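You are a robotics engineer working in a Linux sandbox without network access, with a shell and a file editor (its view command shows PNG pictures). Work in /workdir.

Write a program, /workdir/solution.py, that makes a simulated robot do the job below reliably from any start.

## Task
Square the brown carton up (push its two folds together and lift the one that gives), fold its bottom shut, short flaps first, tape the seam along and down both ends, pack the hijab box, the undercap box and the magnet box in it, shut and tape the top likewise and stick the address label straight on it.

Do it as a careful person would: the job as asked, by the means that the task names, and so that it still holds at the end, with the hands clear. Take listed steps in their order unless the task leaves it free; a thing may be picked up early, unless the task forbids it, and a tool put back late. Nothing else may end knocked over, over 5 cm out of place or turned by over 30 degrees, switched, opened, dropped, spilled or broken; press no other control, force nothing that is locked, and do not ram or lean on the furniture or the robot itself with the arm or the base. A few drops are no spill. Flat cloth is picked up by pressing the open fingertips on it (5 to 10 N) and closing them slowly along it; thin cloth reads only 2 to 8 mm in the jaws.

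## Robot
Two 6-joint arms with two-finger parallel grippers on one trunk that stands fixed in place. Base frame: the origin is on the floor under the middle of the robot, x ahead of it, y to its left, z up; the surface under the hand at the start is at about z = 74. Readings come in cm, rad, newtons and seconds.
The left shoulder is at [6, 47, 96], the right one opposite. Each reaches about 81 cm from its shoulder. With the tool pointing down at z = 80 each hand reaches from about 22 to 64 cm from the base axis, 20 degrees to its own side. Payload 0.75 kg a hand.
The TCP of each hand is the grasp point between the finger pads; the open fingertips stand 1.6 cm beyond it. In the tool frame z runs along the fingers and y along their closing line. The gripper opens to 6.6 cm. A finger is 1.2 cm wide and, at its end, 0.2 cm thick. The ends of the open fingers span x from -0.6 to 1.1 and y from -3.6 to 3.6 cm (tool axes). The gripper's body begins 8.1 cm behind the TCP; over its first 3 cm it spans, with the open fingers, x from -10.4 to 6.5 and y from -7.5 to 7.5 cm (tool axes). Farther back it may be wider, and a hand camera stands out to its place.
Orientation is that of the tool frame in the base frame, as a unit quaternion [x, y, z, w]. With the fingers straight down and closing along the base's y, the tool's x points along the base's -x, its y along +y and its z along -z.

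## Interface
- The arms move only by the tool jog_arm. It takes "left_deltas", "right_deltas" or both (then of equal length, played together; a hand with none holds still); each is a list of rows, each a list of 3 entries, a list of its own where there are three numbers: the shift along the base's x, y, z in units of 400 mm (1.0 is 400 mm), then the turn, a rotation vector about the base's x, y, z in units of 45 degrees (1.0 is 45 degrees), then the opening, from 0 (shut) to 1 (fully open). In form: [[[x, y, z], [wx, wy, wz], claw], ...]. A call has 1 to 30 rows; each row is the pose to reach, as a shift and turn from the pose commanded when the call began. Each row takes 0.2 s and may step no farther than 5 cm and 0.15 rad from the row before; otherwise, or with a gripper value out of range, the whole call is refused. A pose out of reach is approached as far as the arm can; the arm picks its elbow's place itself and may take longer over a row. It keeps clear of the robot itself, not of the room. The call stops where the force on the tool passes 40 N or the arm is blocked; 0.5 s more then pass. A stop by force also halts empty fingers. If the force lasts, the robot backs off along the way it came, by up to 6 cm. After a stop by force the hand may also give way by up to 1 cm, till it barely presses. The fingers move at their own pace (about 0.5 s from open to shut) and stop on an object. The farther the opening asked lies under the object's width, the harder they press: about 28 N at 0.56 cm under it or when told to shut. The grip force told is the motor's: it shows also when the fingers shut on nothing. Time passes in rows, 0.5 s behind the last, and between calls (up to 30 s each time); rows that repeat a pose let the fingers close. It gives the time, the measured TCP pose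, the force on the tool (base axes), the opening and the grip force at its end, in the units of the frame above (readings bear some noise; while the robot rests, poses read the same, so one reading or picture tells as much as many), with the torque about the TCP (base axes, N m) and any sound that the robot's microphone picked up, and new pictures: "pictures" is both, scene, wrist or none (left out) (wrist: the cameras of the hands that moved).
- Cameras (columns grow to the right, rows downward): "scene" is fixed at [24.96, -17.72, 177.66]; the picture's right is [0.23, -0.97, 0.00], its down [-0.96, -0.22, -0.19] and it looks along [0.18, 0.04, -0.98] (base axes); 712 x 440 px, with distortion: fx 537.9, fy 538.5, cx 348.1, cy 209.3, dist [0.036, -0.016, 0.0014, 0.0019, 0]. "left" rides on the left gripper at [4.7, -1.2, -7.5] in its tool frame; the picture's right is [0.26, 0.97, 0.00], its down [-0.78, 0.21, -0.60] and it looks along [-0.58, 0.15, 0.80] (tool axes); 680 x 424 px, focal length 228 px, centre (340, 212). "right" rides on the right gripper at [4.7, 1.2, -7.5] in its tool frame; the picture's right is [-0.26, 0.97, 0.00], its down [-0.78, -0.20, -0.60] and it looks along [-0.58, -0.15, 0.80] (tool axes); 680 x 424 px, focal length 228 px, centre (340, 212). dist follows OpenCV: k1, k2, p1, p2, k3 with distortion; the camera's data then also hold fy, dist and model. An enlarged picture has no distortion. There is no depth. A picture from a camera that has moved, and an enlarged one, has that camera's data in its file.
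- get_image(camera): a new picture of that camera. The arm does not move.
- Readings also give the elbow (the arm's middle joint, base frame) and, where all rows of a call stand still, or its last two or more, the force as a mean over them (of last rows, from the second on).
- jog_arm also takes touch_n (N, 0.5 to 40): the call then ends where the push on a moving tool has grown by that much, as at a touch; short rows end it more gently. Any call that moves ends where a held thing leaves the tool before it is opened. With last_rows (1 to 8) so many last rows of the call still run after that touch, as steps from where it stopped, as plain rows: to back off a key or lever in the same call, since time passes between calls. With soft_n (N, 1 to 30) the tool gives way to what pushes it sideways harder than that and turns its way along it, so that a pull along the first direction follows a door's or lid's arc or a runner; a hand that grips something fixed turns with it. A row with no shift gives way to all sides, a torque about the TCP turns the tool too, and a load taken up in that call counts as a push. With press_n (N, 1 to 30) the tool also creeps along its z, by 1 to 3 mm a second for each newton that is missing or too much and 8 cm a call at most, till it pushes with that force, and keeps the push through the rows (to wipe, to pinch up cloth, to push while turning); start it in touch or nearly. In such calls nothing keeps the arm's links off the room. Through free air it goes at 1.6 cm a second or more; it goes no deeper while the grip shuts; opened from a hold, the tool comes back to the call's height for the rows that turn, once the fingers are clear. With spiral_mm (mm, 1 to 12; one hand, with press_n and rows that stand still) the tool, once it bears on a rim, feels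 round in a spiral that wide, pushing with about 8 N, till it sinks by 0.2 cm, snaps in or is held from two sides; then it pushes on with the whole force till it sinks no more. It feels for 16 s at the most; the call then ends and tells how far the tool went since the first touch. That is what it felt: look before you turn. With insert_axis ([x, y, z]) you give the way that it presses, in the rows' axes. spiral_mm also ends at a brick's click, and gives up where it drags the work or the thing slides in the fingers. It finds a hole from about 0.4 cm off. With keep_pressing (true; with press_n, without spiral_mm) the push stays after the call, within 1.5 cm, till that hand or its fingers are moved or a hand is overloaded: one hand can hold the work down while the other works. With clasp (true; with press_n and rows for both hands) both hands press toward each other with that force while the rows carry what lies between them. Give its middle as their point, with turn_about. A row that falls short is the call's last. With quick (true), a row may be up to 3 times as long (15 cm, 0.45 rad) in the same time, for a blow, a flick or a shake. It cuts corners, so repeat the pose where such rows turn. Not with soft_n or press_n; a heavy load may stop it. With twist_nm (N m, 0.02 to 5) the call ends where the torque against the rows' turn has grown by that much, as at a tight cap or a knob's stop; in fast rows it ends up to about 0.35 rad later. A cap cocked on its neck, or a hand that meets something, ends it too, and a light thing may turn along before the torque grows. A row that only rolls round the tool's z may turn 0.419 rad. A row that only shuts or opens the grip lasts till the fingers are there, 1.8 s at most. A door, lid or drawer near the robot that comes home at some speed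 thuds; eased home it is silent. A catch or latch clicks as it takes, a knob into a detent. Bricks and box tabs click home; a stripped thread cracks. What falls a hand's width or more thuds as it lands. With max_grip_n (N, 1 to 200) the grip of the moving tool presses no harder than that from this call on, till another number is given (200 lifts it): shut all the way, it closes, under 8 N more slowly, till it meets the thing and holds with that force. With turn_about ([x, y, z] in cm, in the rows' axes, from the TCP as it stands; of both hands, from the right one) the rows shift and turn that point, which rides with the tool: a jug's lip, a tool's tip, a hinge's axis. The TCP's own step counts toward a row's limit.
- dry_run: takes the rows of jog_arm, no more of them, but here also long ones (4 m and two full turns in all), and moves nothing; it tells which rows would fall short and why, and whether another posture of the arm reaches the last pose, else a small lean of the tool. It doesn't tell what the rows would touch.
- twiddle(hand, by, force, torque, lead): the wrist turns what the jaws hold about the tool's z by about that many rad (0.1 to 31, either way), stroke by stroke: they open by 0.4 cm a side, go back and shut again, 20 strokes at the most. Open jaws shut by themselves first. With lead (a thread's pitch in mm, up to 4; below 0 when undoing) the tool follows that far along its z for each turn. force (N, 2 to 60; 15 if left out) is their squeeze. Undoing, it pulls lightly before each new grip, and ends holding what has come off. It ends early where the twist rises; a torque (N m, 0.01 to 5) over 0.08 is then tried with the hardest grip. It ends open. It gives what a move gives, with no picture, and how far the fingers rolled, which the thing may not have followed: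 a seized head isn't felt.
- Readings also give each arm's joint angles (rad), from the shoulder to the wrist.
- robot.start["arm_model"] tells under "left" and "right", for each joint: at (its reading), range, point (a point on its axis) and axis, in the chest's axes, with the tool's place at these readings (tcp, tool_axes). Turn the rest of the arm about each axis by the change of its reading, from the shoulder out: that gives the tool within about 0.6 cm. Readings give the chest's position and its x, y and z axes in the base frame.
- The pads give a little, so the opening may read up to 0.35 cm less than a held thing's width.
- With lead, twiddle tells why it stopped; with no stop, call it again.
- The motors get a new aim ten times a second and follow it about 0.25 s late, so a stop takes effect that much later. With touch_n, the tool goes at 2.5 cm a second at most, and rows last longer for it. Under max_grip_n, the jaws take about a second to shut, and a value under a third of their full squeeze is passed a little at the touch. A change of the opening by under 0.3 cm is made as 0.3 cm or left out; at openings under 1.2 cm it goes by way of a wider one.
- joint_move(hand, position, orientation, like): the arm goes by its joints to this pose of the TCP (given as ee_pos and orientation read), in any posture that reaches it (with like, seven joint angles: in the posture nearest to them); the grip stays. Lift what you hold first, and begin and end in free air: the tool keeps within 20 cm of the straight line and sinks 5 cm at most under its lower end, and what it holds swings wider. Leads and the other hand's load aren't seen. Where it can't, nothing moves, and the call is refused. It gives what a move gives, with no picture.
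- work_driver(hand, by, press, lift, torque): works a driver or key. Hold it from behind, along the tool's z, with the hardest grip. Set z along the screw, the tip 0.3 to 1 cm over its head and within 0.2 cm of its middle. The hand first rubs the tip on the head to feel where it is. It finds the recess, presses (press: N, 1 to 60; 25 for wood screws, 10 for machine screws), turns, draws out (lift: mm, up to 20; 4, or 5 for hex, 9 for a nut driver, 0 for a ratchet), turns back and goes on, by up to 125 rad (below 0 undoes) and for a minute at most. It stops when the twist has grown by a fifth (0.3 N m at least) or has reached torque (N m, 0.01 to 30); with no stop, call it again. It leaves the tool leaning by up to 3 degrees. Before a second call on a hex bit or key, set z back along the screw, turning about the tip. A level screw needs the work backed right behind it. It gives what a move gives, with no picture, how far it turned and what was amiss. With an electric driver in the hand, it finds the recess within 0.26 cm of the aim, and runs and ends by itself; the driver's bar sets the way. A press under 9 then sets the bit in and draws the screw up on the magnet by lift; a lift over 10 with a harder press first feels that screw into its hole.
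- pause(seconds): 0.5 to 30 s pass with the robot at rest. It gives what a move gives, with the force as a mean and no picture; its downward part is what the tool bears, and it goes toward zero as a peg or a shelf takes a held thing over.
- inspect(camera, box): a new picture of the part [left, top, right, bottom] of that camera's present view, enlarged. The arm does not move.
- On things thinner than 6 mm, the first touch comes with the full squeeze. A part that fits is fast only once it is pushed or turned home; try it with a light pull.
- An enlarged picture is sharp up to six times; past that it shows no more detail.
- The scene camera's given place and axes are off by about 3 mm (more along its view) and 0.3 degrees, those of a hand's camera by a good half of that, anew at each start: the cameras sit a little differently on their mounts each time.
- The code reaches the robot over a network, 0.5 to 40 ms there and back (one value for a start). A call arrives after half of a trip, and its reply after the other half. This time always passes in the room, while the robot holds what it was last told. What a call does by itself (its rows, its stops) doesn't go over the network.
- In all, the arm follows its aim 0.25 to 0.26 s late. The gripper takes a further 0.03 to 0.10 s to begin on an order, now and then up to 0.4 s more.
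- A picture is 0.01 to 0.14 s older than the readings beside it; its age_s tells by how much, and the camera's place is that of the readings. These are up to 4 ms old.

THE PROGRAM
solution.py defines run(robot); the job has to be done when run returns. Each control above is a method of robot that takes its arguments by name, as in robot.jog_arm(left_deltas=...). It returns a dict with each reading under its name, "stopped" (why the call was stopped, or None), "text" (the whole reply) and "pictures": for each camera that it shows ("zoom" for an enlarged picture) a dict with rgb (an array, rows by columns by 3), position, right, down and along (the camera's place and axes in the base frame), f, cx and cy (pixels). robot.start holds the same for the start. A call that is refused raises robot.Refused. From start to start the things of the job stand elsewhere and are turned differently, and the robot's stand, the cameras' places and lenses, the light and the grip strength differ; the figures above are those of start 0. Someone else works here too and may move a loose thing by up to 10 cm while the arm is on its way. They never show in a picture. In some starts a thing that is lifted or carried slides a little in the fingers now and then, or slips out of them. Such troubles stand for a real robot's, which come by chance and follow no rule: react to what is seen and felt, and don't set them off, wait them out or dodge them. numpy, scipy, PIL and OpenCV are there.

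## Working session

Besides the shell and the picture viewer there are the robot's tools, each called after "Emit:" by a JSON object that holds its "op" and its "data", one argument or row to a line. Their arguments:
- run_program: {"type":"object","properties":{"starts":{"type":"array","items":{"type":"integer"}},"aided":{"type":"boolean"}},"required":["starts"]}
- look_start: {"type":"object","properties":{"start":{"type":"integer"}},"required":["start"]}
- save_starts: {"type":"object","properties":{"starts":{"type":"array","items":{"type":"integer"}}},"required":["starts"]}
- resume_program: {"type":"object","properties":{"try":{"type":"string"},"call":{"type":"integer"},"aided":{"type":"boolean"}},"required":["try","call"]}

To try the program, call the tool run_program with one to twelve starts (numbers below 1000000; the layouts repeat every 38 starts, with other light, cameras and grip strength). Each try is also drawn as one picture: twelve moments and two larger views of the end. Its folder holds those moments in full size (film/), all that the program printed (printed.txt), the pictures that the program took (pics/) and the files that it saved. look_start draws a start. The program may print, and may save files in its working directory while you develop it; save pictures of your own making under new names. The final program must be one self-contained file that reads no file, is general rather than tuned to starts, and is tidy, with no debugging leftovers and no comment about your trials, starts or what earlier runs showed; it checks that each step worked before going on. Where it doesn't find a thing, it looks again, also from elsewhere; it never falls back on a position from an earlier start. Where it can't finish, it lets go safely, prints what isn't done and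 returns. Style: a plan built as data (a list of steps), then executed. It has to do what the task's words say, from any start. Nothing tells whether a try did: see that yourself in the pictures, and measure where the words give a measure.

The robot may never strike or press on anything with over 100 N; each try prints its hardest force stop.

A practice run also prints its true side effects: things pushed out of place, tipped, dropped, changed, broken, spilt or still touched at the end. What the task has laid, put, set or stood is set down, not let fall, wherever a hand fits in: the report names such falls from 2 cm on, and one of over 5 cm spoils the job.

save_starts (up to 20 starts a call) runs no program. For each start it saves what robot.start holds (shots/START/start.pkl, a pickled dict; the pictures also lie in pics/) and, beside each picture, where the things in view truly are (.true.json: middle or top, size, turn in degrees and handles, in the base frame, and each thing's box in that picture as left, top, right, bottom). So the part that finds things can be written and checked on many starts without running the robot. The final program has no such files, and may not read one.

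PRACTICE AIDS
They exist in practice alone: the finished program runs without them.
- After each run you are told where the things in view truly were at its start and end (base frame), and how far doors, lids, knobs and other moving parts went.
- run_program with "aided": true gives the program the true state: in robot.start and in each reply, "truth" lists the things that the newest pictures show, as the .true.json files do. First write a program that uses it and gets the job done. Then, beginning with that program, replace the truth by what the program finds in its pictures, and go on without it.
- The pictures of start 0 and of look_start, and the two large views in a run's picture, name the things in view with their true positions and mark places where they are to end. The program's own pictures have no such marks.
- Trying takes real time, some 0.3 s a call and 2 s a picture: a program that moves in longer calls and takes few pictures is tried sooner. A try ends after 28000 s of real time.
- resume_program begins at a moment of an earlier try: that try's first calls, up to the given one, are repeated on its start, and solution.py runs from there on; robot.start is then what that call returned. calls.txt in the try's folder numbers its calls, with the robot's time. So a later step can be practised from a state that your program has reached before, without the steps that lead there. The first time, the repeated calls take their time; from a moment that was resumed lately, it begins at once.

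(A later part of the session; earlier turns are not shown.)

Emit:
{"op": "run_program", "data": {
  "starts": [5,11,12,15,16,31,37,17],
  "aided": true
}}

```text
start 5: the program ran to its end; ended at 890 s after 498 calls; force stops 0; side effects: none; picture: runs/153_start5/film.png
truly, at the start (base frame, cm): hijab box middle [34.0, 11.6, 75.9], turned -94.0 degrees; brown carton inside top [51.8, -10.2, 81.8], turned -141.0 degrees; undercap box middle [34.0, 25.9, 75.7], turned -97.0 degrees; magnet box middle [54.8, 19.0, 75.3], turned 121.0 degrees; address label middle [66.2, 14.8, 81.5], turned -83.0 degrees; brown carton back wall middle [43.1, -23.1, 75.1], turned to 178.0 degrees (shut 90.0, open 0.0); brown carton back bottom flap middle [37.4, -16.2, 75.1], turned to 0.0 degrees (shut 90.0, open 0.0); brown carton right bottom flap middle [35.0, -18.7, 74.4], turned to -0.0 degrees (shut 90.0, open 0.0); brown carton back top flap middle [48.7, -30.0, 75.1], turned to 0.0 degrees (shut 90.0, open 0.0); brown carton front bottom flap middle [49.0, -6.7, 74.2], turned to 0.0 degrees (shut 90.0, open 0.0); rung bracket middle [37.5, 35.5, 76.1], turned -94.0 degrees; brown carton left wall middle [57.4, -11.4, 74.8], turned to 2.0 degrees (shut 90.0, open 0.0); brown carton left bottom flap middle [52.0, -4.8, 74.8], turned to 0.0 degrees (shut 90.0, open 0.0); rung bracket middle [43.3, 35.5, 76.1], turned -90.0 degrees; brown carton front top flap middle [60.3, -20.5, 74.2], turned to 0.0 degrees (shut 90.0, open 0.0); brown carton left top flap middle [62.8, -18.0, 74.8], turned to 0.0 degrees (shut 90.0, open 0.0)
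truly, at the end (base frame, cm): brown carton middle [41.9, 0.5, 79.2], turned -47.0 degrees; hijab box middle [36.7, -5.7, 76.4], turned 44.0 degrees; brown carton inside top [36.3, -4.7, 74.8], turned -47.0 degrees; undercap box middle [34.0, 25.9, 75.7], turned -97.0 degrees; magnet box middle [54.8, 19.0, 75.3], turned 121.0 degrees; address label middle [66.2, 14.8, 81.5], turned -83.0 degrees; rung bracket middle [37.5, 35.5, 76.1], turned -94.0 degrees; rung bracket middle [43.3, 35.5, 76.1], turned -90.0 degrees; rung bracket middle [49.1, 35.5, 76.1], turned -86.0 degrees; brown carton left top flap middle [28.9, 3.3, 87.7], turned to 0.0 degrees (shut 90.0, open 0.0); rung middle [51.5, 40.7, 75.9], turned 0.0 degrees; rung middle [51.5, 45.5, 75.9], turned 0.0 degrees; rung bracket middle [54.9, 35.5, 76.1], turned -94.0 degrees; rung rest middle [51.5, 45.5, 75.0], turned -90.0 degrees; rung middle [51.5, 50.3, 75.9], turned 0.0 degrees; brown carton front top flap middle [44.1, 2.5, 86.7], turned to -50.7 degrees (shut 90.0, open 0.0)
truly, parts that move: brown carton back wall turns from 90 (shut) to 0 (open) degrees: 178 at the start, 45 to 178 on the way, 92.5 at the end; brown carton back bottom flap turns from 90 (shut) to 0 (open) degrees: 0 at the start, -1.4 to 90.4 on the way, 90 at the end; brown carton right bottom flap turns from 90 (shut) to 0 (open) degrees: -0 at the start, -0 to 151 on the way, 89.9 at the end; brown carton back top flap turns from 90 (shut) to 0 (open) degrees: 0 at the start, -69.2 to 4.8 on the way, -39.4 at the end; brown carton front bottom flap turns from 90 (shut) to 0 (open) degrees: 0 at the start, -2.2 to 90.4 on the way, 90.2 at the end; brown carton left wall turns from 90 (shut) to 0 (open) degrees: 2 at the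 start, 2 to 135 on the way, 87.5 at the end; brown carton left bottom flap turns from 90 (shut) to 0 (open) degrees: 0 at the start, 0 to 153.4 on the way, 89.9 at the end; brown carton front top flap turns from 90 (shut) to 0 (open) degrees: 0 at the start, -86.7 to 2.6 on the way, -50.7 at the end
Trying to move the boxes out of the way: the hijab box is no longer where it was.
Trying to pack the hijab box: the hijab box is no longer where it was.
Trying to pack the undercap box: the undercap box is no longer where it was.
Trying to pack the undercap box: the undercap box is no longer where it was.
Trying to pack the undercap box: the undercap box is no longer where it was.
Trying to pack the undercap box: the undercap box is no longer where it was.
UNDONE pack the undercap box

start 11: the program ran to its end; ended at 1160 s after 653 calls; force stops 0; side effects: none; picture: runs/153_start11/film.png
truly, at the start (base frame, cm): brown carton middle [41.6, -6.8, 74.2], turned -58.0 degrees; hijab box middle [44.3, 21.5, 75.9], turned -99.0 degrees; brown carton inside top [37.8, -9.2, 81.8], turned -58.0 degrees; undercap box middle [32.9, 17.1, 75.7], turned 25.0 degrees; magnet box middle [38.8, 38.4, 75.3], turned -69.0 degrees; address label middle [64.2, 25.5, 81.5], turned -115.0 degrees; brown carton left bottom flap middle [32.5, -8.3, 74.8], turned to 0.0 degrees (shut 90.0, open 0.0); brown carton front bottom flap middle [34.0, -11.5, 74.2], turned to 0.0 degrees (shut 90.0, open 0.0); brown carton left wall middle [39.7, -3.8, 74.8], turned to 2.0 degrees (shut 90.0, open 0.0); brown carton left top flap middle [46.9, 0.7, 74.8], turned to 0.0 degrees (shut 90.0, open 0.0); brown carton front top flap middle [49.1, -2.1, 74.2], turned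 to 0.0 degrees (shut 90.0, open 0.0); brown carton back bottom flap middle [42.0, -24.2, 75.1], turned to 0.0 degrees (shut 90.0, open 0.0); brown carton back wall middle [49.5, -19.5, 75.1], turned to 178.0 degrees (shut 90.0, open 0.0); rung bracket middle [32.5, 45.5, 76.1], turned -94.0 degrees; rung bracket middle [38.3, 45.5, 76.1], turned -90.0 degrees; brown carton back top flap middle [57.0, -14.8, 75.1], turned to 0.0 degrees (shut 90.0, open 0.0)
truly, at the end (base frame, cm): brown carton middle [42.5, -10.1, 79.2], turned -47.0 degrees; address label middle [39.2, -13.6, 84.5], turned -136.0 degrees; rung bracket middle [32.5, 45.5, 76.1], turned -94.0 degrees; rung bracket middle [38.3, 45.5, 76.1], turned -90.0 degrees; rung bracket middle [44.1, 45.5, 76.1], turned -86.0 degrees; rung middle [46.5, 50.7, 75.9], turned 0.0 degrees; rung bracket middle [49.9, 45.5, 76.1], turned -94.0 degrees; rung middle [46.5, 55.5, 75.9], turned 0.0 degrees; rung rest middle [46.5, 55.5, 75.0], turned -90.0 degrees; rung bracket middle [55.7, 45.5, 76.1], turned -90.0 degrees; rung middle [46.5, 60.3, 75.9], turned 0.0 degrees; red tape gun middle [48.0, -41.0, 76.9], turned 15.0 degrees
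truly, parts that move: brown carton left bottom flap turns from 90 (shut) to 0 (open) degrees: 0 at the start, 0 to 153.7 on the way, 89.8 at the end; brown carton front bottom flap turns from 90 (shut) to 0 (open) degrees: 0 at the start, -1.5 to 90.4 on the way, 90 at the end; brown carton left wall turns from 90 (shut) to 0 (open) degrees: 2 at the start, 2 to 135 on the way, 88.4 at the end; brown carton left top flap turns from 90 (shut) to 0 (open) degrees: 0 at the start, 0 to 151.3 on the way, 89.8 at the end; brown carton front top flap turns from 90 (shut) to 0 (open) degrees: 0 at the start, -74 to 90.3 on the way, 90.1 at the end; brown carton back bottom flap turns from 90 (shut) to 0 (open) degrees: 0 at the start, -1.5 to 90.5 on the way, 90 at the end; brown carton back wall turns from 90 (shut) to 0 (open) degrees: 178 at the start, 45 to 178 on the way, 91.6 at the end; brown carton back top flap turns from 90 (shut) to 0 (open) degrees: 0 at the start, -70 to 90.3 on the way, 90.1 at the end
ALL DONE

start 12: the program ran to its end; ended at 840 s after 454 calls; force stops 4, the hardest at 43 N; side effects: none; picture: runs/153_start12/film.png
truly, at the start (base frame, cm): brown carton middle [42.6, -14.0, 74.2], turned -113.0 degrees; hijab box middle [35.5, 9.5, 75.9], turned 24.0 degrees; brown carton inside top [38.6, -12.2, 81.8], turned -113.0 degrees; undercap box middle [36.9, 24.4, 75.7], turned -94.0 degrees; magnet box middle [55.3, 6.1, 75.3], turned -96.0 degrees; address label middle [50.7, 20.2, 81.5], turned -63.0 degrees; brown carton left wall middle [44.0, -10.8, 74.8], turned to 2.0 degrees (shut 90.0, open 0.0); brown carton left bottom flap middle [36.2, -7.4, 74.8], turned to 0.0 degrees (shut 90.0, open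 0.0); brown carton front bottom flap middle [34.5, -10.5, 74.2], turned to 0.0 degrees (shut 90.0, open 0.0); brown carton left top flap middle [51.8, -14.1, 74.8], turned to 0.0 degrees (shut 90.0, open 0.0); brown carton front top flap middle [50.8, -17.5, 74.2], turned to 0.0 degrees (shut 90.0, open 0.0); brown carton back wall middle [36.7, -27.8, 75.1], turned to 178.0 degrees (shut 90.0, open 0.0); brown carton back bottom flap middle [28.6, -24.3, 75.1], turned to 0.0 degrees (shut 90.0, open 0.0); brown carton back top flap middle [44.9, -31.3, 75.1], turned to 0.0 degrees (shut 90.0, open 0.0); label feeder middle [53.0, 21.4, 77.7], turned -63.0 degrees; rung bracket middle [32.5, 35.5, 76.1], turned -94.0 degrees
truly, at the end (base frame, cm): brown carton middle [34.4, -8.7, 86.6], turned -72.0 degrees; hijab box middle [30.2, 20.9, 75.9], turned 91.0 degrees; brown carton inside top [41.6, -6.3, 91.1], turned -72.0 degrees; undercap box middle [37.8, 23.1, 75.7], turned -64.0 degrees; magnet box middle [29.8, 10.6, 75.3], turned -89.0 degrees; address label middle [50.7, 20.2, 81.5], turned -63.0 degrees; brown carton right wall middle [45.3, -17.2, 86.6], turned to 87.4 degrees (shut 90.0, open 0.0); brown carton front bottom flap middle [38.0, -7.5, 91.7], turned to 90.3 degrees (shut 90.0, open 0.0); red tape gun middle [44.5, -48.1, 76.9], turned 4.0 degrees; brown carton back bottom flap middle [45.5, -5.7, 91.7], turned to 90.2 degrees (shut 90.0, open 0.0); brown carton left wall middle [38.2, 4.0, 86.6], turned to 87.4 degrees (shut 90.0, open 0.0); brown carton front top flap middle [34.4, -8.7, 77.8], turned to 0.9 degrees (shut 90.0, open 0.0); brown carton left bottom flap middle [39.3, 0.3, 91.3], turned to 90.8 degrees (shut 90.0, open 0.0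); rung bracket middle [32.5, 35.5, 76.1], turned -94.0 degrees; brown carton back wall middle [49.1, -4.5, 86.6], turned to 92.6 degrees (shut 90.0, open 0.0); rung bracket middle [38.3, 35.5, 76.1], turned -90.0 degrees
truly, parts that move: brown carton left wall turns from 90 (shut) to 0 (open) degrees: 2 at the start, 2 to 135 on the way, 87.4 at the end; brown carton left bottom flap turns from 90 (shut) to 0 (open) degrees: 0 at the start, 0 to 150 on the way, 90.8 at the end; brown carton front bottom flap turns from 90 (shut) to 0 (open) degrees: 0 at the start, -1.5 to 90.3 on the way, 90.3 at the end; brown carton left top flap turns from 90 (shut) to 0 (open) degrees: 0 at the start, 0 to 0 on the way, -0 at the end; brown carton front top flap turns from 90 (shut) to 0 (open) degrees: 0 at the start, -0.9 to 1.8 on the way, 0.9 at the end; brown carton back wall turns from 90 (shut) to 0 (open) degrees: 178 at the start, 45 to 178 on the way, 92.6 at the end; brown carton back bottom flap turns from 90 (shut) to 0 (open) degrees: 0 at the start, -1.5 to 90.3 on the way, 90.2 at the end; brown carton back top flap turns from 90 (shut) to 0 (open) degrees: 0 at the start, 0 to 4.5 on the way, 0.7 at the end
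Trying to move the boxes out of the way: the fingers do not get round the magnet box.
Trying to turn the carton over: the arm stopped (stopped in row 1 (left hand): the force on the tool passed its limit at 40 N (the readings are from after the stop); the commanded pose is now the measured one).
Trying to turn the carton over: the arm stopped (stopped in row 1 (left hand): the force on the tool passed its limit at 40 N (the readings are from after the stop); the commanded pose is now the measured one).
Trying to turn the carton over: the arm stopped (stopped in row 1 (left hand): the force on the tool passed its limit at 40 N (the readings are from after the stop); the commanded pose is now the measured one).
Trying to turn the carton over: the arm stopped (stopped in row 1 (left hand): the force on the tool passed its limit at 43 N (the readings are from after the stop); the commanded pose is now the measured one).
UNDONE turn the carton over

start 15: the program ran to its end; ended at 373 s after 236 calls; force stops 1, the hardest at 40 N; side effects: none; picture: runs/153_start15/film.png
truly, at the start (base frame, cm): hijab box middle [44.4, 4.9, 75.9], turned 1.0 degrees; brown carton inside top [44.5, -10.5, 81.8], turned -90.0 degrees; undercap box middle [62.8, 6.3, 75.7], turned 146.0 degrees; magnet box middle [48.5, 26.1, 75.3], turned -59.0 degrees; address label middle [61.0, 19.0, 81.5], turned -90.0 degrees; rung bracket middle [37.5, 35.5, 76.1], turned -94.0 degrees; rung bracket middle [43.3, 35.5, 76.1], turned -90.0 degrees; brown carton back bottom flap middle [40.1, -25.5, 75.1], turned to 0.0 degrees (shut 90.0, open 0.0); brown carton front bottom flap middle [40.1, -10.5, 74.2], turned to 0.0 degrees (shut 90.0, open 0.0); rung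 bracket middle [49.1, 35.5, 76.1], turned -86.0 degrees; brown carton left bottom flap middle [40.5, -7.0, 74.8], turned to 0.0 degrees (shut 90.0, open 0.0); brown carton right bottom flap middle [40.5, -29.0, 74.4], turned to -0.0 degrees (shut 90.0, open 0.0); rung bracket middle [54.9, 35.5, 76.1], turned -94.0 degrees; label feeder middle [63.6, 19.0, 77.7], turned -90.0 degrees; brown carton back wall middle [49.0, -25.5, 75.1], turned to 178.0 degrees (shut 90.0, open 0.0); brown carton left wall middle [49.0, -7.0, 74.8], turned to 2.0 degrees (shut 90.0, open 0.0)
truly, at the end (base frame, cm): brown carton middle [49.0, -10.5, 74.2], turned -90.0 degrees; hijab box middle [54.3, 9.4, 75.9], turned -14.0 degrees; brown carton inside top [44.5, -10.5, 81.8], turned -90.0 degrees; undercap box middle [53.6, 18.4, 79.0], turned -133.0 degrees; magnet box middle [48.5, 26.1, 75.3], turned -59.0 degrees; address label middle [61.0, 19.0, 81.5], turned -90.0 degrees; rung bracket middle [49.1, 35.5, 76.1], turned -86.0 degrees; rung middle [51.5, 40.7, 75.9], turned 0.0 degrees; rung middle [51.5, 45.5, 75.9], turned 0.0 degrees; rung rest middle [51.5, 45.5, 75.0], turned -90.0 degrees; rung bracket middle [54.9, 35.5, 76.1], turned -94.0 degrees; rung middle [51.5, 50.3, 75.9], turned 0.0 degrees; rung bracket middle [60.7, 35.5, 76.1], turned -90.0 degrees
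truly, parts that move: brown carton back bottom flap turns from 90 (shut) to 0 (open) degrees: 0 at the start, 0 to 0 on the way, 0 at the end; brown carton front bottom flap turns from 90 (shut) to 0 (open) degrees: 0 at the start, 0 to 0 on the way, 0 at the end; brown carton left bottom flap turns from 90 (shut) to 0 (open) degrees: 0 at the start, 0 to 0 on the way, 0 at the end; brown carton right bottom flap turns from 90 (shut) to 0 (open) degrees: -0 at the start, -0 to -0 on the way, -0 at the end; brown carton back wall turns from 90 (shut) to 0 (open) degrees: 178 at the start, 178 to 178 on the way, 178 at the end; brown carton left wall turns from 90 (shut) to 0 (open) degrees: 2 at the start, 2 to 2 on the way, 2 at the end; brown carton left top flap turns from 90 (shut) to 0 (open) degrees: 0 at the start, 0 to 0 on the way, 0 at the end; brown carton front top flap turns from 90 (shut) to 0 (open) degrees: 0 at the start, 0 to 0 on the way, 0 at the end
Trying to move the boxes out of the way: a box is out of reach.
Trying to move the boxes out of the way: the arm stopped (stopped in row 3 (left hand): the force on the tool passed its limit at 40 N (the readings are from after the stop); the commanded pose is now the measured one).
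Trying to move the boxes out of the way: there is no room for the boxes beside the carton.
Trying to move the boxes out of the way: there is no room for the boxes beside the carton.
Trying to move the boxes out of the way: there is no room for the boxes beside the carton.
Trying to move the boxes out of the way: there is no room for the boxes beside the carton.
UNDONE move the boxes out of the way

start 16: the program ran to its end; ended at 638 s after 340 calls; force stops 0; side effects: none; picture: runs/153_start16/film.png
truly, at the start (base frame, cm): brown carton middle [44.2, -25.1, 74.2], turned -90.0 degrees; hijab box middle [41.6, -7.5, 75.9], turned 8.0 degrees; brown carton inside top [39.7, -25.1, 81.8], turned -90.0 degrees; undercap box middle [36.0, 6.8, 75.7], turned -3.0 degrees; magnet box middle [42.9, 17.3, 75.3], turned 164.0 degrees; address label middle [56.0, 9.0, 81.5], turned -90.0 degrees; brown carton back wall middle [44.3, -40.1, 75.1], turned to 178.0 degrees (shut 90.0, open 0.0); brown carton back top flap middle [53.2, -40.0, 75.1], turned to 0.0 degrees (shut 90.0, open 0.0); brown carton front top flap middle [53.1, -25.0, 74.2], turned to 0.0 degrees (shut 90.0, open 0.0); brown carton back bottom flap middle [35.4, -40.1, 75.1], turned to 0.0 degrees (shut 90.0, open 0.0); brown carton left wall middle [44.2, -21.6, 74.8], turned to 2.0 degrees (shut 90.0, open 0.0); brown carton left top flap middle [52.6, -21.5, 74.8], turned to 0.0 degrees (shut 90.0, open 0.0); brown carton front bottom flap middle [35.3, -25.1, 74.2], turned to 0.0 degrees (shut 90.0, open 0.0); rung bracket middle [32.5, 25.5, 76.1], turned -94.0 degrees; rung bracket middle [38.3, 25.5, 76.1], turned -90.0 degrees; brown carton left bottom flap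 middle [35.7, -21.6, 74.8], turned to 0.0 degrees (shut 90.0, open 0.0)
truly, at the end (base frame, cm): brown carton middle [36.4, -6.9, 86.6], turned -47.0 degrees; hijab box middle [34.2, 18.9, 75.9], turned -16.0 degrees; brown carton inside top [42.1, -1.6, 91.1], turned -47.0 degrees; undercap box middle [46.4, 16.9, 75.7], turned 89.0 degrees; magnet box middle [57.2, 20.2, 75.3], turned 89.0 degrees; address label middle [56.0, 9.0, 81.5], turned -90.0 degrees; rung bracket middle [32.5, 25.5, 76.1], turned -94.0 degrees; rung bracket middle [38.3, 25.5, 76.1], turned -90.0 degrees; rung middle [46.5, 35.5, 75.9], turned 0.0 degrees; rung middle [46.5, 40.3, 75.9], turned 0.0 degrees; rung middle [46.5, 30.7, 75.9], turned 0.0 degrees; rung bracket middle [44.1, 25.5, 76.1], turned -86.0 degrees; brown carton left wall middle [34.7, 6.3, 86.6], turned to 87.4 degrees (shut 90.0, open 0.0); rung rest middle [46.5, 35.5, 75.0], turned -90.0 degrees; brown carton left bottom flap middle [37.2, 3.4, 91.3], turned to 90.4 degrees (shut 90.0, open 0.0); red tape gun middle [47.4, -61.6, 76.9], turned 10.0 degrees
truly, parts that move: brown carton back wall turns from 90 (shut) to 0 (open) degrees: 178 at the start, 45 to 178 on the way, 92.6 at the end; brown carton back top flap turns from 90 (shut) to 0 (open) degrees: 0 at the start, 0 to 5.1 on the way, 1.7 at the end; brown carton front top flap turns from 90 (shut) to 0 (open) degrees: 0 at the start, -1.9 to 0.5 on the way, -1.2 at the end; brown carton back bottom flap turns from 90 (shut) to 0 (open) degrees: 0 at the start, -1.5 to 90.4 on the way, 49.7 at the end; brown carton left wall turns from 90 (shut) to 0 (open) degrees: 2 at the start, 2 to 135 on the way, 87.4 at the end; brown carton left top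 flap turns from 90 (shut) to 0 (open) degrees: 0 at the start, 0 to 0 on the way, -0 at the end; brown carton front bottom flap turns from 90 (shut) to 0 (open) degrees: 0 at the start, -1.5 to 21.5 on the way, 7.7 at the end; brown carton left bottom flap turns from 90 (shut) to 0 (open) degrees: 0 at the start, 0 to 153.3 on the way, 90.4 at the end
Trying to fold the long bottom flaps: the long flaps do not fold down.
Trying to fold the long bottom flaps: the long flaps do not fold down.
Trying to fold the long bottom flaps: the long flaps do not fold down.
Trying to fold the long bottom flaps: the long flaps do not fold down.
UNDONE fold the long bottom flaps

start 31: the program ran to its end; ended at 1225 s after 698 calls; force stops 0; side effects: none; picture: runs/153_start31/film.png
truly, at the start (base frame, cm): hijab box middle [54.5, 0.5, 75.9], turned -172.0 degrees; brown carton inside top [49.4, -15.9, 81.8], turned -95.0 degrees; undercap box middle [38.0, 15.4, 75.7], turned 5.0 degrees; magnet box middle [42.2, 3.3, 75.3], turned 175.0 degrees; address label middle [57.4, 16.4, 81.5], turned -119.0 degrees; rung bracket middle [37.5, 30.5, 76.1], turned -94.0 degrees; brown carton left bottom flap middle [45.6, -12.0, 74.8], turned to 0.0 degrees (shut 90.0, open 0.0); rung bracket middle [43.3, 30.5, 76.1], turned -90.0 degrees; label feeder middle [59.7, 15.2, 77.7], turned -119.0 degrees; brown carton back bottom flap middle [43.6, -30.4, 75.1], turned to 0.0 degrees (shut 90.0, open 0.0); brown carton front bottom flap middle [44.9, -15.5, 74.2], turned to 0.0 degrees (shut 90.0, open 0.0); rung bracket middle [49.1, 30.5, 76.1], turned -86.0 degrees; brown carton left wall middle [54.1, -12.8, 74.8], turned to 2.0 degrees (shut 90.0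, open 0.0); brown carton back wall middle [52.5, -31.2, 75.1], turned to 178.0 degrees (shut 90.0, open 0.0); rung bracket middle [54.9, 30.5, 76.1], turned -94.0 degrees; rung middle [51.5, 35.7, 75.9], turned 0.0 degrees
truly, at the end (base frame, cm): brown carton middle [43.7, -10.6, 79.2], turned -45.0 degrees; address label middle [40.6, -14.5, 84.5], turned -134.0 degrees; brown carton back top flap middle [35.8, -19.0, 84.3], turned to 90.0 degrees (shut 90.0, open 0.0); brown carton left top flap middle [33.2, -10.8, 83.9], turned to 89.7 degrees (shut 90.0, open 0.0); brown carton back wall middle [33.0, -21.7, 79.2], turned to 91.5 degrees (shut 90.0, open 0.0); rung bracket middle [37.5, 30.5, 76.1], turned -94.0 degrees; brown carton right top flap middle [43.5, -21.4, 83.8], turned to 91.6 degrees (shut 90.0, open 0.0); brown carton front top flap middle [41.0, -13.3, 84.3], turned to 90.0 degrees (shut 90.0, open 0.0); brown carton left wall middle [30.5, -8.2, 79.2], turned to 88.5 degrees (shut 90.0, open 0.0); rung bracket middle [43.3, 30.5, 76.1], turned -90.0 degrees; rung bracket middle [49.1, 30.5, 76.1], turned -86.0 degrees; brown carton right wall middle [46.2, -24.1, 79.2], turned to 88.5 degrees (shut 90.0, open 0.0); rung middle [51.5, 35.7, 75.9], turned 0.0 degrees; rung middle [51.5, 40.5, 75.9], turned 0.0 degrees; rung middle [51.5, 45.3, 75.9], turned 0.0 degrees; rung rest middle [51.5, 40.5, 75.0], turned -90.0 degrees
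truly, parts that move: brown carton left bottom flap turns from 90 (shut) to 0 (open) degrees: 0 at the start, 0 to 152.5 on the way, 89.7 at the end; brown carton back bottom flap turns from 90 (shut) to 0 (open) degrees: 0 at the start, -1.5 to 90.5 on the way, 90 at the end; brown carton front bottom flap turns from 90 (shut) to 0 (open) degrees: 0 at the start, -1.5 to 90.4 on the way, 90 at the end; brown carton left wall turns from 90 (shut) to 0 (open) degrees: 2 at the start, 2 to 135 on the way, 88.5 at the end; brown carton back wall turns from 90 (shut) to 0 (open) degrees: 178 at the start, 45 to 178 on the way, 91.5 at the end; brown carton left top flap turns from 90 (shut) to 0 (open) degrees: 0 at the start, -1.5 to 161.1 on the way, 89.7 at the end; brown carton front top flap turns from 90 (shut) to 0 (open) degrees: 0 at the start, -74.2 to 90.3 on the way, 90 at the end; brown carton back top flap turns from 90 (shut) to 0 (open) degrees: 0 at the start, -72.2 to 90.2 on the way, 90 at the end
Trying to pack the hijab box: the fingers do not get round the undercap box.
ALL DONE

start 37: the program ran to its end; ended at 535 s after 240 calls; force stops 0; side effects: none; picture: runs/153_start37/film.png
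truly, at the start (base frame, cm): brown carton middle [43.5, -29.9, 74.2], turned -102.0 degrees; hijab box middle [40.3, -1.4, 75.9], turned 91.0 degrees; brown carton inside top [39.2, -29.0, 81.8], turned -102.0 degrees; undercap box middle [32.6, 12.5, 75.7], turned -27.0 degrees; magnet box middle [52.2, 20.3, 75.3], turned -4.0 degrees; address label middle [54.3, 2.0, 81.5], turned -71.0 degrees; rung bracket middle [32.5, 25.5, 76.1], turned -94.0 degrees; rung bracket middle [38.3, 25.5, 76.1], turned -90.0 degrees; label feeder middle [56.8, 2.8, 77.7], turned -71.0 degrees; rung bracket middle [44.1, 25.5, 76.1], turned -86.0 degrees; brown carton left bottom flap middle [36.0, -24.7, 74.8], turned to 0.0 degrees (shut 90.0, open 0.0); rung bracket middle [49.9, 25.5, 76.1], turned -94.0 degrees; brown carton front bottom flap middle [34.9, -28.1, 74.2], turned to 0.0 degrees (shut 90.0, open 0.0); brown carton left wall middle [44.3, -26.5, 74.8], turned to 2.0 degrees (shut 90.0, open 0.0); rung middle [46.5, 30.7, 75.9], turned 0.0 degrees; brown carton back bottom flap middle [31.7, -42.8, 75.1], turned to 0.0 degrees (shut 90.0, open 0.0)
truly, at the end (base frame, cm): brown carton middle [41.9, -1.7, 79.2], turned -51.0 degrees; hijab box middle [43.9, 19.3, 75.9], turned -150.0 degrees; undercap box middle [57.4, 16.7, 75.7], turned 103.0 degrees; magnet box middle [50.4, 13.0, 75.3], turned -60.0 degrees; address label middle [54.4, 2.0, 81.5], turned -71.0 degrees; rung bracket middle [32.5, 25.5, 76.1], turned -94.0 degrees; brown carton left top flap middle [38.5, 9.7, 89.7], turned to 1.3 degrees (shut 90.0, open 0.0); rung bracket middle [38.3, 25.5, 76.1], turned -90.0 degrees; rung middle [46.5, 35.5, 75.9], turned 0.0 degrees; rung middle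 [46.5, 40.3, 75.9], turned 0.0 degrees; rung middle [46.5, 30.7, 75.9], turned 0.0 degrees; rung bracket middle [44.1, 25.5, 76.1], turned -86.0 degrees; rung rest middle [46.5, 35.5, 75.0], turned -90.0 degrees; brown carton left wall middle [32.5, 4.9, 86.2], turned to 89.0 degrees (shut 90.0, open 0.0); rung bracket middle [49.9, 25.5, 76.1], turned -94.0 degrees; red tape gun middle [53.6, -59.7, 76.9], turned 7.0 degrees
truly, parts that move: brown carton left bottom flap turns from 90 (shut) to 0 (open) degrees: 0 at the start, -0.3 to 0 on the way, -0.3 at the end; brown carton front bottom flap turns from 90 (shut) to 0 (open) degrees: 0 at the start, 0 to 2.1 on the way, 2.1 at the end; brown carton left wall turns from 90 (shut) to 0 (open) degrees: 2 at the start, 2 to 135 on the way, 89 at the end; brown carton back bottom flap turns from 90 (shut) to 0 (open) degrees: 0 at the start, 0 to 0 on the way, 0 at the end; brown carton back wall turns from 90 (shut) to 0 (open) degrees: 178 at the start, 45 to 178 on the way, 91 at the end; brown carton back top flap turns from 90 (shut) to 0 (open) degrees: 0 at the start, -5.5 to 0 on the way, -1.1 at the end; brown carton front top flap turns from 90 (shut) to 0 (open) degrees: 0 at the start, 0 to 1.5 on the way, 1.5 at the end; brown carton left top flap turns from 90 (shut) to 0 (open) degrees: 0 at the start, 0 to 9.7 on the way, 1.3 at the end
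Trying to fold the short bottom flaps: the left arm cannot reach that.
Trying to fold the short bottom flaps: the left arm cannot reach that.
Trying to fold the short bottom flaps: the left arm cannot reach that.
Trying to fold the short bottom flaps: the left arm cannot reach that.
UNDONE fold the short bottom flaps

start 17: the program ran to its end; ended at 1339 s after 773 calls; force stops 0; side effects: none; picture: runs/153_start17/film.png
truly, at the start (base frame, cm): brown carton middle [38.5, -8.0, 74.2], turned -91.0 degrees; hijab box middle [35.2, 7.8, 75.9], turned 177.0 degrees; brown carton inside top [34.0, -7.9, 81.8], turned -91.0 degrees; undercap box middle [33.3, 17.3, 75.7], turned 1.0 degrees; magnet box middle [55.8, 26.2, 75.3], turned 68.0 degrees; address label middle [53.6, 12.3, 81.5], turned -80.0 degrees; brown carton left bottom flap middle [30.0, -4.4, 74.8], turned to 0.0 degrees (shut 90.0, open 0.0); brown carton left wall middle [38.5, -4.5, 74.8], turned to 2.0 degrees (shut 90.0, open 0.0); brown carton front bottom flap middle [29.6, -7.9, 74.2], turned to 0.0 degrees (shut 90.0, open 0.0); brown carton back bottom flap middle [29.5, -22.9, 75.1], turned to 0.0 degrees (shut 90.0, open 0.0); brown carton back wall middle [38.3, -23.0, 75.1], turned to 178.0 degrees (shut 90.0, open 0.0); brown carton left top flap middle [47.0, -4.6, 74.8], turned to 0.0 degrees (shut 90.0, open 0.0); brown carton front top flap middle [47.4, -8.1, 74.2], turned to 0.0 degrees (shut 90.0, open 0.0); brown carton back top flap middle [47.2, -23.1, 75.1], turned to 0.0 degrees (shut 90.0, open 0.0); rung bracket middle [32.5, 35.5, 76.1], turned -94.0 degrees; rung bracket middle [38.3, 35.5, 76.1], turned -90.0 degrees
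truly, at the end (base frame, cm): brown carton middle [42.4, -10.2, 79.2], turned -47.0 degrees; address label middle [38.8, -13.8, 84.5], turned -136.0 degrees; rung bracket middle [32.5, 35.5, 76.1], turned -94.0 degrees; rung bracket middle [38.3, 35.5, 76.1], turned -90.0 degrees; rung bracket middle [44.1, 35.5, 76.1], turned -86.0 degrees; rung middle [46.5, 40.7, 75.9], turned 0.0 degrees; red tape gun middle [48.6, -48.5, 76.9], turned 24.0 degrees; rung middle [46.5, 45.5, 75.9], turned 0.0 degrees; rung bracket middle [49.9, 35.5, 76.1], turned -94.0 degrees; rung rest middle [46.5, 45.5, 75.0], turned -90.0 degrees; rung middle [46.5, 50.3, 75.9], turned 0.0 degrees; brown carton right top flap middle [41.9, -21.2, 83.9], turned to 90.8 degrees (shut 90.0, open 0.0); brown carton back top flap middle [34.4, -18.5, 84.3], turned to 89.9 degrees (shut 90.0, open 0.0); brown carton back wall middle [31.6, -21.1, 79.2], turned to 92.4 degrees (shut 90.0, open 0.0); rung bracket middle [55.7, 35.5, 76.1], turned -90.0 degrees; brown carton right wall middle [44.6, -23.9, 79.2], turned to 87.6 degrees (shut 90.0, open 0.0)
truly, parts that move: brown carton left bottom flap turns from 90 (shut) to 0 (open) degrees: 0 at the start, 0 to 151 on the way, 89.7 at the end; brown carton left wall turns from 90 (shut) to 0 (open) degrees: 2 at the start, 2 to 135 on the way, 87.6 at the end; brown carton front bottom flap turns from 90 (shut) to 0 (open) degrees: 0 at the start, -1.5 to 90.4 on the way, 90 at the end; brown carton back bottom flap turns from 90 (shut) to 0 (open) degrees: 0 at the start, -1.5 to 90.3 on the way, 90 at the end; brown carton back wall turns from 90 (shut) to 0 (open) degrees: 178 at the start, 45 to 178 on the way, 92.4 at the end; brown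 carton left top flap turns from 90 (shut) to 0 (open) degrees: 0 at the start, 0 to 150.1 on the way, 90.7 at the end; brown carton front top flap turns from 90 (shut) to 0 (open) degrees: 0 at the start, -74.7 to 90.3 on the way, 89.9 at the end; brown carton back top flap turns from 90 (shut) to 0 (open) degrees: 0 at the start, -70.2 to 90.4 on the way, 89.9 at the end
Trying to tape the bottom: the carton is no longer where it was.
Trying to tape the bottom: the carton is no longer where it was.
Trying to tape the bottom: the carton is no longer where it was.
Trying to pack the hijab box: the hijab box is no longer where it was.
Trying to tape the top: the carton is no longer where it was.
ALL DONE
```

```bash
cd /workdir; ./sm 153 170 14; cat src/40_job.py
```

```text
153_start11: 231 lines; END [] 1160.3 11:36:01
 [4 185] !! call 192 stopped in row 4 (left hand): the held thing left the tool 
 [6 222] !! call 290 heard: snap, rip
 [14 447] !! call 454 stopped in row 4 (right hand): the held thing left the tool 
 [16 497] !! call 536 heard: snap, rip
153_start12: 129 lines; END ['turn the carton over'] 839.5 11:32:47
 [1 68] XX call 127 Trouble(the fingers do not get round the magnet box) take_box:2469 < make_room:2562
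 [4 245] !! call 252 stopped in row 7 (left hand): the held thing left the tool 
 [9 385] !! call 404 stopped in row 1 (left hand): F40 
 [9 385] XX call 404 Trouble(the arm stopped (stopped in row 1 (left hand): F40)) move:436 < settle:454 < move_carton:1662 < carry_carton:1684 < turn_over:1758
 [9 385] !! call 418 stopped in row 1 (left hand): F40 
 [9 385] XX call 418 Trouble(the arm stopped (stopped in row 1 (left hand): F40)) move:436 < settle:454 < move_carton:1662 < carry_carton:1684 < turn_over:1758
 [9 385] !! call 432 stopped in row 1 (left hand): F40 
 [9 385] XX call 432 Trouble(the arm stopped (stopped in row 1 (left hand): F40)) move:436 < settle:454 < move_carton:1662 < carry_carton:1684 < turn_over:1758
 [9 385] !! call 446 stopped in row 1 (left hand): the force on the tool passed its limit at 43 N 
 [9 385] XX call 446 Trouble(the arm stopped (stopped in row 1 (left hand): the force on the tool passed its limit at 43 N)) move:436 < settle:454 < move_carton:1662 < ca
153_start15: 18 lines; END ['move the boxes out of the way'] 324.1 11:28:49
 [1 54] XX call 136 Trouble(a box is out of reach) make_room:2566
 [1 54] !! call 210 stopped in row 3 (left hand): F40 
 [1 54] XX call 210 Trouble(the arm stopped (stopped in row 3 (left hand): F40)) move:436 < go:441 < set_box_down:2515 < make_room:2563
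 [1 54] XX call 227 Trouble(there is no room for the boxes beside the carton) choose_parking:2541 < make_room:2558
 [1 54] XX call 230 Trouble(there is no room for the boxes beside the carton) choose_parking:2541 < make_room:2558
 [1 54] XX call 233 Trouble(there is no room for the boxes beside the carton) choose_parking:2541 < make_room:2558
 [1 54] XX call 236 Trouble(there is no room for the boxes beside the carton) choose_parking:2541 < make_room:2558
153_start16: 64 lines; END ['fold the long bottom flaps'] 637.8 11:30:42
 [4 201] !! call 208 stopped in row 3 (right hand): the held thing left the tool 
 [5 218] XX call 237 Trouble(the long flaps do not fold down) fold_long_flaps:1862
 [5 218] XX call 277 Trouble(the long flaps do not fold down) fold_long_flaps:1862
 [5 218] XX call 310 Trouble(the long flaps do not fold down) fold_long_flaps:1862
 [5 218] XX call 339 Trouble(the long flaps do not fold down) fold_long_flaps:1862
153_start17: 273 lines; END [] 1339.0 11:37:48
 [4 171] !! call 178 stopped in row 4 (right hand): the held thing left the tool 
 [6 209] XX call 241 Trouble(the carton is no longer where it was) confirm_carton:1398 < run_tape:2144 < tape_seam:2226
 [6 209] XX call 269 Trouble(the carton is no longer where it was) confirm_carton:1398 < run_tape:2144 < tape_seam:2226
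 [6 209] XX call 297 Trouble(the carton is no longer where it was) confirm_carton:1398 < run_tape:2144 < tape_seam:2226
 [11 448] XX call 456 Trouble(the hijab box is no longer where it was) take_box:2462 < pack:2610
 [14 533] !! call 540 stopped in row 4 (right hand): the held thing left the tool 
 [16 583] !! call 592 stopped in row 6 (right hand): the held thing left the tool 
 [16 583] XX call 615 Trouble(the carton is no longer where it was) confirm_carton:1398 < run_tape:2144 < tape_seam:2226
153_start31: 233 lines; END [] 1224.9 11:37:06
 [4 206] !! call 213 stopped in row 3 (right hand): the held thing left the tool 
 [11 398] XX call 428 Trouble(the fingers do not get round the undercap box) take_box:2469 < make_room:2562 < pack:2607
 [14 501] !! call 508 stopped in row 3 (right hand): the held thing left the tool 
 [16 545] !! call 584 heard: rip, snap, rip
153_start37: 56 lines; END ['fold the short bottom flaps'] 535.4 11:31:53
 [3 209] !! call 223 right hand out of reach, approached as far as the arm can: row 5 (row 5: joint 5 at its end (1 is at the shoulder); short by 1.0 cm and 0.017 rad)
 [4 232] XX call 235 Trouble(the left arm cannot reach that) travel:524 < move_carton:1659 < shift_carton:1742 < fold_short_flaps:1766
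 [4 232] XX call 237 Trouble(the left arm cannot reach that) travel:524 < move_carton:1659 < shift_carton:1742 < fold_short_flaps:1766
 [4 232] XX call 238 Trouble(the left arm cannot reach that) travel:524 < move_carton:1659 < shift_carton:1742 < fold_short_flaps:1766
 [4 232] XX call 239 Trouble(the left arm cannot reach that) travel:524 < move_carton:1659 < shift_carton:1742 < fold_short_flaps:1766
153_start5: 155 lines; END ['pack the undercap box'] 890.2 11:33:07
 [1 77] XX call 88 Trouble(the hijab box is no longer where it was) take_box:2462 < make_room:2562
 [4 225] !! call 232 stopped in row 4 (right hand): the held thing left the tool 
 [6 263] !! call 335 heard: rip, snap
 [11 421] XX call 428 Trouble(the hijab box is no longer where it was) take_box:2462 < pack:2610
 [12 454] XX call 462 Trouble(the undercap box is no longer where it was) take_box:2462 < pack:2610
 [12 454] XX call 473 Trouble(the undercap box is no longer where it was) take_box:2462 < pack:2610
 [12 454] XX call 484 Trouble(the undercap box is no longer where it was) take_box:2462 < pack:2610
 [12 454] XX call 495 Trouble(the undercap box is no longer where it was) take_box:2462 < pack:2610
# --------------------------------------------------------------------------------------------
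# Looking around
# --------------------------------------------------------------------------------------------

WORK_AREA = grid((30, 62), (-58, 32), TABLE + 3, 4).reshape(-1, 3)


def shadow(hand, pose, eye, points):
    """The share of the points that an arm at this pose hides from the eye."""
    _, _, joints = chain(hand, postures(hand, pose)[0])
    parts = [(a + (b - a) * share, 5.5) for a, b in ((joints[1], joints[2]), (joints[2], joints[3]))
             for share in (0.25, 0.5, 0.75, 1)]
    parts += [(pose.p - back * pose.R[:, 2], radius) for back, radius in ((2, 5), (10, 10))]
    rays = (points - eye) / np.linalg.norm(points - eye, axis=1, keepdims=True)
    return np.any([np.linalg.norm(np.cross(rays, centre - eye), axis=1) < radius
                   for centre, radius in parts], axis=0).mean()


def rest_pose(hand, eye, points):
    """A high pose near the shoulder from which the arm hides the least of the points."""
    def pose(swing, out):
        way = heading(MIRROR[hand] * swing)
        return tip_at(SHOULDER[hand] + out * way + 9 * Z, lean(way, 0))

    options = [(swing, 25) for swing in (25, 10, -10, -35, -60, -85, 55, 85)] + [(-84, 42)]
    return pose(*min(options, key=lambda option: shadow(hand, pose(*option), eye, points)
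                     + abs(option[0] - 25) / 5000 + option[1] / 500))


def camera_pose(hand, eye, target, top):
    """The pose that puts a hand's camera at eye, looking at target, its fingers toward top."""
    side = MIRROR[hand]
    right, along = unit((-0.26 * side, 0.97, 0)), unit((-0.58, -0.15 * side, 0.8))
    sight = unit(target - eye)
    across = unit(np.cross(top, sight))
    R = (np.column_stack([across, np.cross(sight, across), sight])
         @ np.array([right, np.cross(along, right), along]))
    R = matrix(rotvec(R))
    return Pose(eye - R @ (4.7, 1.2 * side, -7.5), R)


def fingertip_offset(view, pose):
    """How far the tip of the shut fingers is seen from where the readings put it, or None."""
    tip, (x, _, z) = pose.p + TIP * pose.R[:, 2], pose.R.T
    sight = unit(tip - view.eye)
    ahead = unit(z - (z @ sight) * sight)
    aside = np.cross(sight, ahead)
    patch = grid((-4.5, 3), (-3.5, 3.5), 0, 0.05)
    grey = np.maximum(view.robot(), view.likeness(GREY))
    grey = view.sample(grey, tip + patch[..., :1] * ahead + patch[..., 1:2] * aside) > 0.5
    labels, _ = ndimage.label(ndimage.binary_opening(grey, np.ones((5, 5))))
    finger = patch[np.isin(labels, labels[0][labels[0] > 0])]
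    if not len(finger) or finger[:, 0].max() > 2.5:
        return None
    end = finger[:, 0].max()
    last = finger[finger[:, 0] > end - 1.0]
    if np.ptp(last[:, 1]) > 2.6:
        return None
    return (end + 0.3 - 0.6 * abs(x @ ahead)) * ahead + last[:, 1].mean() * aside


class Job:
    """The robot, and what it knows about the things on the table."""

    def __init__(self, robot):
        self.robot, self.room = robot, Room()
        self.body = Body(robot, self.room)
        self.left, self.right = self.body.arms
        self.camera_error = (ZERO, ZERO)
        self.scene = View(robot.start['pictures']['scene'])
        self.carton = self.gun = self.label = self.rim = self.flaps = None
        self.squaring = self.standing = self.flipping = self.held = self.gun_hold = self.gun_home = None
        self.boxes = {}

    def look(self):
        self.scene = View(self.robot.get_image(camera='scene')['pictures']['scene'], *self.camera_error)
        return self.scene

    def zoom(self, point, radius):
        """An enlarged scene picture round a point."""
        size = self.scene.size
        half = np.minimum(radius * self.scene.scale(point) * size / size[1], size / 2)
        middle = np.clip(self.scene.project(point), half, size - half)
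        box = np.r_[middle - half, middle + half].round().astype(int).tolist()
        picture = self.robot.inspect(camera='scene', box=box)['pictures']['zoom']
        return View(picture, *self.camera_error, self.scene.balance)

    def wrist_view(self, arm):
        picture = self.robot.get_image(camera=arm.hand)['pictures'][arm.hand]
        twist, eye = arm.pose.R @ arm.reported.R.T, vec(*picture['position'])
        return View(picture, arm.pose.p + twist @ (eye - arm.reported.p) - eye, rotvec(twist))

    def stand_clear(self, points=WORK_AREA, arms=None):
        """Takes the arms out of the scene camera's sight of the points."""
        rests = {arm: rest_pose(arm.hand, self.scene.eye, points) for arm in arms or self.body.arms}
        rests = {arm: pose for arm, pose in rests.items() if norm(pose.p - arm.goal.p) > 0.5}
        if rests:
            self.body.travel([rests])

    def views(self, point, radius, wide=False):
        """Ever new views of a part of the table: from the scene camera, then from a hand."""
        self.stand_clear(point + grid((-radius, radius), (-radius, radius), 0, 3).reshape(-1, 3))
        if not wide:
            yield self.zoom(point, 1.2 * radius)
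        yield self.look()
        arm = self.left if point[1] > -3 else self.right
        for swing in (0, 50, -50):
            way = heading(bearing(point - SHOULDER[arm.hand]) + swing)
            poses = [camera_pose(arm.hand, point - back * way + 27 * Z, point + 6 * way, Z)
                     for back in (6, 12, 18, 24)]
            poses = [pose._replace(grip=1) for pose in poses
                     if best_posture(arm.hand, [pose])[1] > 0
                     and self.room.clearance(outer_points(pose._replace(grip=1))) > 3]
            if poses and not len(arm.extent):
                self.body.reach(arm, poses[0])
                self.body.go(arm, Pose())
                yield self.wrist_view(arm)

    def find(self, name, finder, point, radius, wide=False):
        for view in self.views(point, radius, wide):
            found = finder(view)
            if found:
                return found
        raise Trouble(f'the {name} is not to be seen')


class Calibration:
    """A Kalman filter for the offsets of the arms' joints and the error of the scene camera."""

    JOINTS = {'left': slice(0, 6), 'right': slice(6, 12)}
    SHIFT, TWIST = slice(12, 15), slice(15, 18)

    def __init__(self):
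        self.state = np.zeros(18)
        joints = np.radians([2, 1.5, 2, 4.5, 3, 2])
        self.spread = np.diag(np.r_[joints, joints, [0.35] * 3, [0.005] * 3] ** 2)
        # With the fingers straight down, the readings place the tool well.
        for hand, out in itertools.product(self.JOINTS, (25, 50)):
            q = postures(hand, Pose(SHOULDER[hand] + vec(out, 0, -18), lean(X, 0)))[0]
            rows = np.zeros((3, 18))
            rows[:, self.JOINTS[hand]] = jacobian(hand, q)[:3]
            self.update(rows / 0.35, np.zeros(3))

    def rows(self, hand, q, eye):
        """How the fingertip's place in the picture depends on the state, in units of its noise."""
        pose = chain(hand, q)[0]
        sight = pose.p + TIP * pose.R[:, 2] - eye
        rows = np.zeros((3, 18))
        rows[:, self.JOINTS[hand]] = jacobian(hand, q, TIP * Z)[:3]
        rows[:, self.SHIFT], rows[:, self.TWIST] = -np.eye(3), np.cross(sight, np.eye(3)).T
        return (np.eye(3) - np.outer(unit(sight), unit(sight))) @ rows / 0.15

    def surprise(self, rows):
        return rows @ self.spread @ rows.T + np.eye(len(rows))

    def update(self, rows, error):
        """Takes in a measurement, unless it is too far from what was expected."""
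        weight = np.linalg.inv(self.surprise(rows))
        if error @ weight @ error > 25:
            return False
        gain = self.spread @ rows.T @ weight
        self.state, self.spread = self.state + gain @ error, self.spread - gain @ rows @ self.spread
        return True


def showing_poses(job, arm):
    """Poses that show the shut fingers to the scene camera against something that is not grey."""
    scene, options = job.scene, []
    grey = np.maximum(scene.robot(), scene.likeness(GREY))
    around = grid((-2.8, 2.8), (-2.8, 2.8), 0, 0.4).reshape(-1, 3) @ scene.axes
    tips = [vec(x, y, TABLE + up) for x in (34, 41, 48) for y in range(-35, 26, 6) for up in (11, 16, 25)]
    tips = [tip for tip in tips if scene.sample(grey, tip + around, outside=1.0).mean() < 0.02]
    for tip, swing, tilt in itertools.product(tips, (-55, -25, 0, 25, 55), (45, 68)):
        pose = tip_at(tip, lean(heading(bearing(tip - SHOULDER[arm.hand]) + swing), tilt), 0)
        q, points = postures(arm.hand, pose)[0], outer_points(pose)
        if (slack(arm.hand, pose) > 5 and abs(unit(tip - scene.eye) @ pose.R[:, 2]) < 0.5
                and q[WRIST_BEND] > 0.3 and best_posture(arm.hand, [pose])[1] > 0.1
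                and points[:, 0].max() < 56 and points[:, 2].min() > TABLE + 10.5):
            options.append((pose, q))
    return options


def calibrate(job):
    """Shows the fingertips to the scene camera to learn how far the readings are off."""
    calibration = Calibration()
    for arm in job.body.arms:
        job.stand_clear()
        options, sightings = showing_poses(job, arm), 0
        for _ in range(min(9, len(options))):
            gains = [np.linalg.det(calibration.surprise(calibration.rows(arm.hand, q, job.scene.eye)))
                     for _, q in options]
            pose, _ = options.pop(int(np.argmax(gains)))
            job.body.reach(arm, pose)
            job.body.go(arm, Pose())
            view = job.zoom(pose.p, 8)
            offset = fingertip_offset(view, arm.pose)
            if offset is not None:
                sightings += calibration.update(calibration.rows(arm.hand, arm.joints, view.eye),
                                                offset / 0.15)
            for each in job.body.arms:
                each.offsets = calibration.state[calibration.JOINTS[each.hand]]
            job.camera_error = calibration.state[calibration.SHIFT], calibration.state[calibration.TWIST]
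            if sightings == 5:
                break
        if sightings < 2:
            raise Trouble(f'the scene camera does not show the {arm.hand} fingertips')


def find_flat_carton(job):
    guess = job.carton or Place(43, -16, -100)
    job.carton = job.find('flat carton', lambda view: fit_flat_carton(view, guess, 18, 50),
                          vec(43, -20, TABLE), 22, wide=True)
    job.room.blocks['carton'] = Block(job.carton.shifted(WIDTH / 2), LENGTH + WIDTH, 2 * TUBE, 1.3)


def note_box(job, box, place):
    job.boxes[box] = place
    job.room.blocks[box.name] = Block(place, *box.size)


def find_box(job, box):
    if box in job.boxes:
        point, radius = job.boxes[box].at(), 16
    else:
        point, radius = vec(45, 15, TABLE), 22
    note_box(job, box, job.find(box.name, lambda view: spot_box(view, box), point, radius, wide=True))


def find_boxes(job):
    for box in job.boxes:
        find_box(job, box)


def find_gun(job):
    guess = job.gun or Place(50, -50, 5)
    job.gun = job.find('tape gun', lambda view: fit_gun(view, guess, 16, 32) or spot_gun(view),
                       guess.at(), 18, wide=True)
    note_gun(job)


def note_gun(job):
    job.room.blocks['gun'] = Block(job.gun.shifted(6.5, -0.5), 19, 12.5, 5.8)
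    job.room.blocks['gun handle'] = Block(job.gun.shifted(-8.8, -1.8), 13.5, 3.2, 4.2)


def find_label(job):
    point = job.label.at() if job.label else vec(60, 18, TABLE)
    job.label = job.find('address label', spot_label, point + FEEDER_HEIGHT * Z, 16, wide=True)
    job.room.blocks['feeder'] = Block(job.label.shifted(2.6), 12, 12, FEEDER_HEIGHT)
    job.room.blocks['label'] = Block(job.label, *LABEL_SIZE, FEEDER_HEIGHT)


def chart_table(job):
    """Finds the table's near edge, and what else stands on it."""
    job.stand_clear()
    view, room = job.look(), job.room
    room.blocks = {name: block for name, block in room.blocks.items() if name not in Room.UNSEEN}
    cells = room.cells()
    wood = view.sample(view.likeness(WOOD), cells) > 0.5
    lanes = wood[:, (cells[0, :, 1] > -50) & (cells[0, :, 1] < 25)]
    step = ndimage.correlate1d(lanes.mean(axis=1), [-1, -1, -1, 1, 1, 1])[:50]
    room.edge = float(cells[np.argmax(step), 0, 0])
    known = np.any([hidden(block.place.local(cells), block.place.local(view.eye),
                           cuboid((block.length + 1.2, block.width + 1.2, block.height + 0.2)))
                    for block in room.blocks.values()], axis=0)
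    seen = (view.sample(view.robot(), cells, outside=1.0) < 0.3) & (cells[..., 0] > room.edge + 1)
    bare = view.sample(view.likeness(BARE_TABLE), cells) > 0.5
    clutter = ndimage.binary_closing(~bare, iterations=2) & seen & ~known
    clutter = ndimage.binary_opening(ndimage.binary_fill_holes(clutter), np.ones((3, 3)))
    clutter &= (cells[..., 1] > job.gun.y - 4) | (cells[..., 0] > job.gun.x + 20)
    # The foot of a shiny thing mirrors the table, so only its upper part shows.
    behind = cells + (cells - view.eye) * 2 / (view.eye[2] - TABLE)
    clutter |= room.read(clutter.astype(float), behind) > 0.4
    free = ndimage.binary_closing(bare | known, iterations=1) & (cells[..., 0] > room.edge) & ~clutter
    sheets = ndimage.binary_closing(view.sample(view.likeness(WHITE), cells) > 0.5, iterations=3)
    room.chart(clutter, ndimage.binary_opening(sheets & clutter, iterations=6), free)


def survey(job):
    job.stand_clear()
    job.look()
    calibrate(job)
    find_flat_carton(job)
    find_gun(job)
    find_label(job)
    for box in BOXES:
        find_box(job, box)
    chart_table(job)
    job.squaring = squaring_place(job)
```

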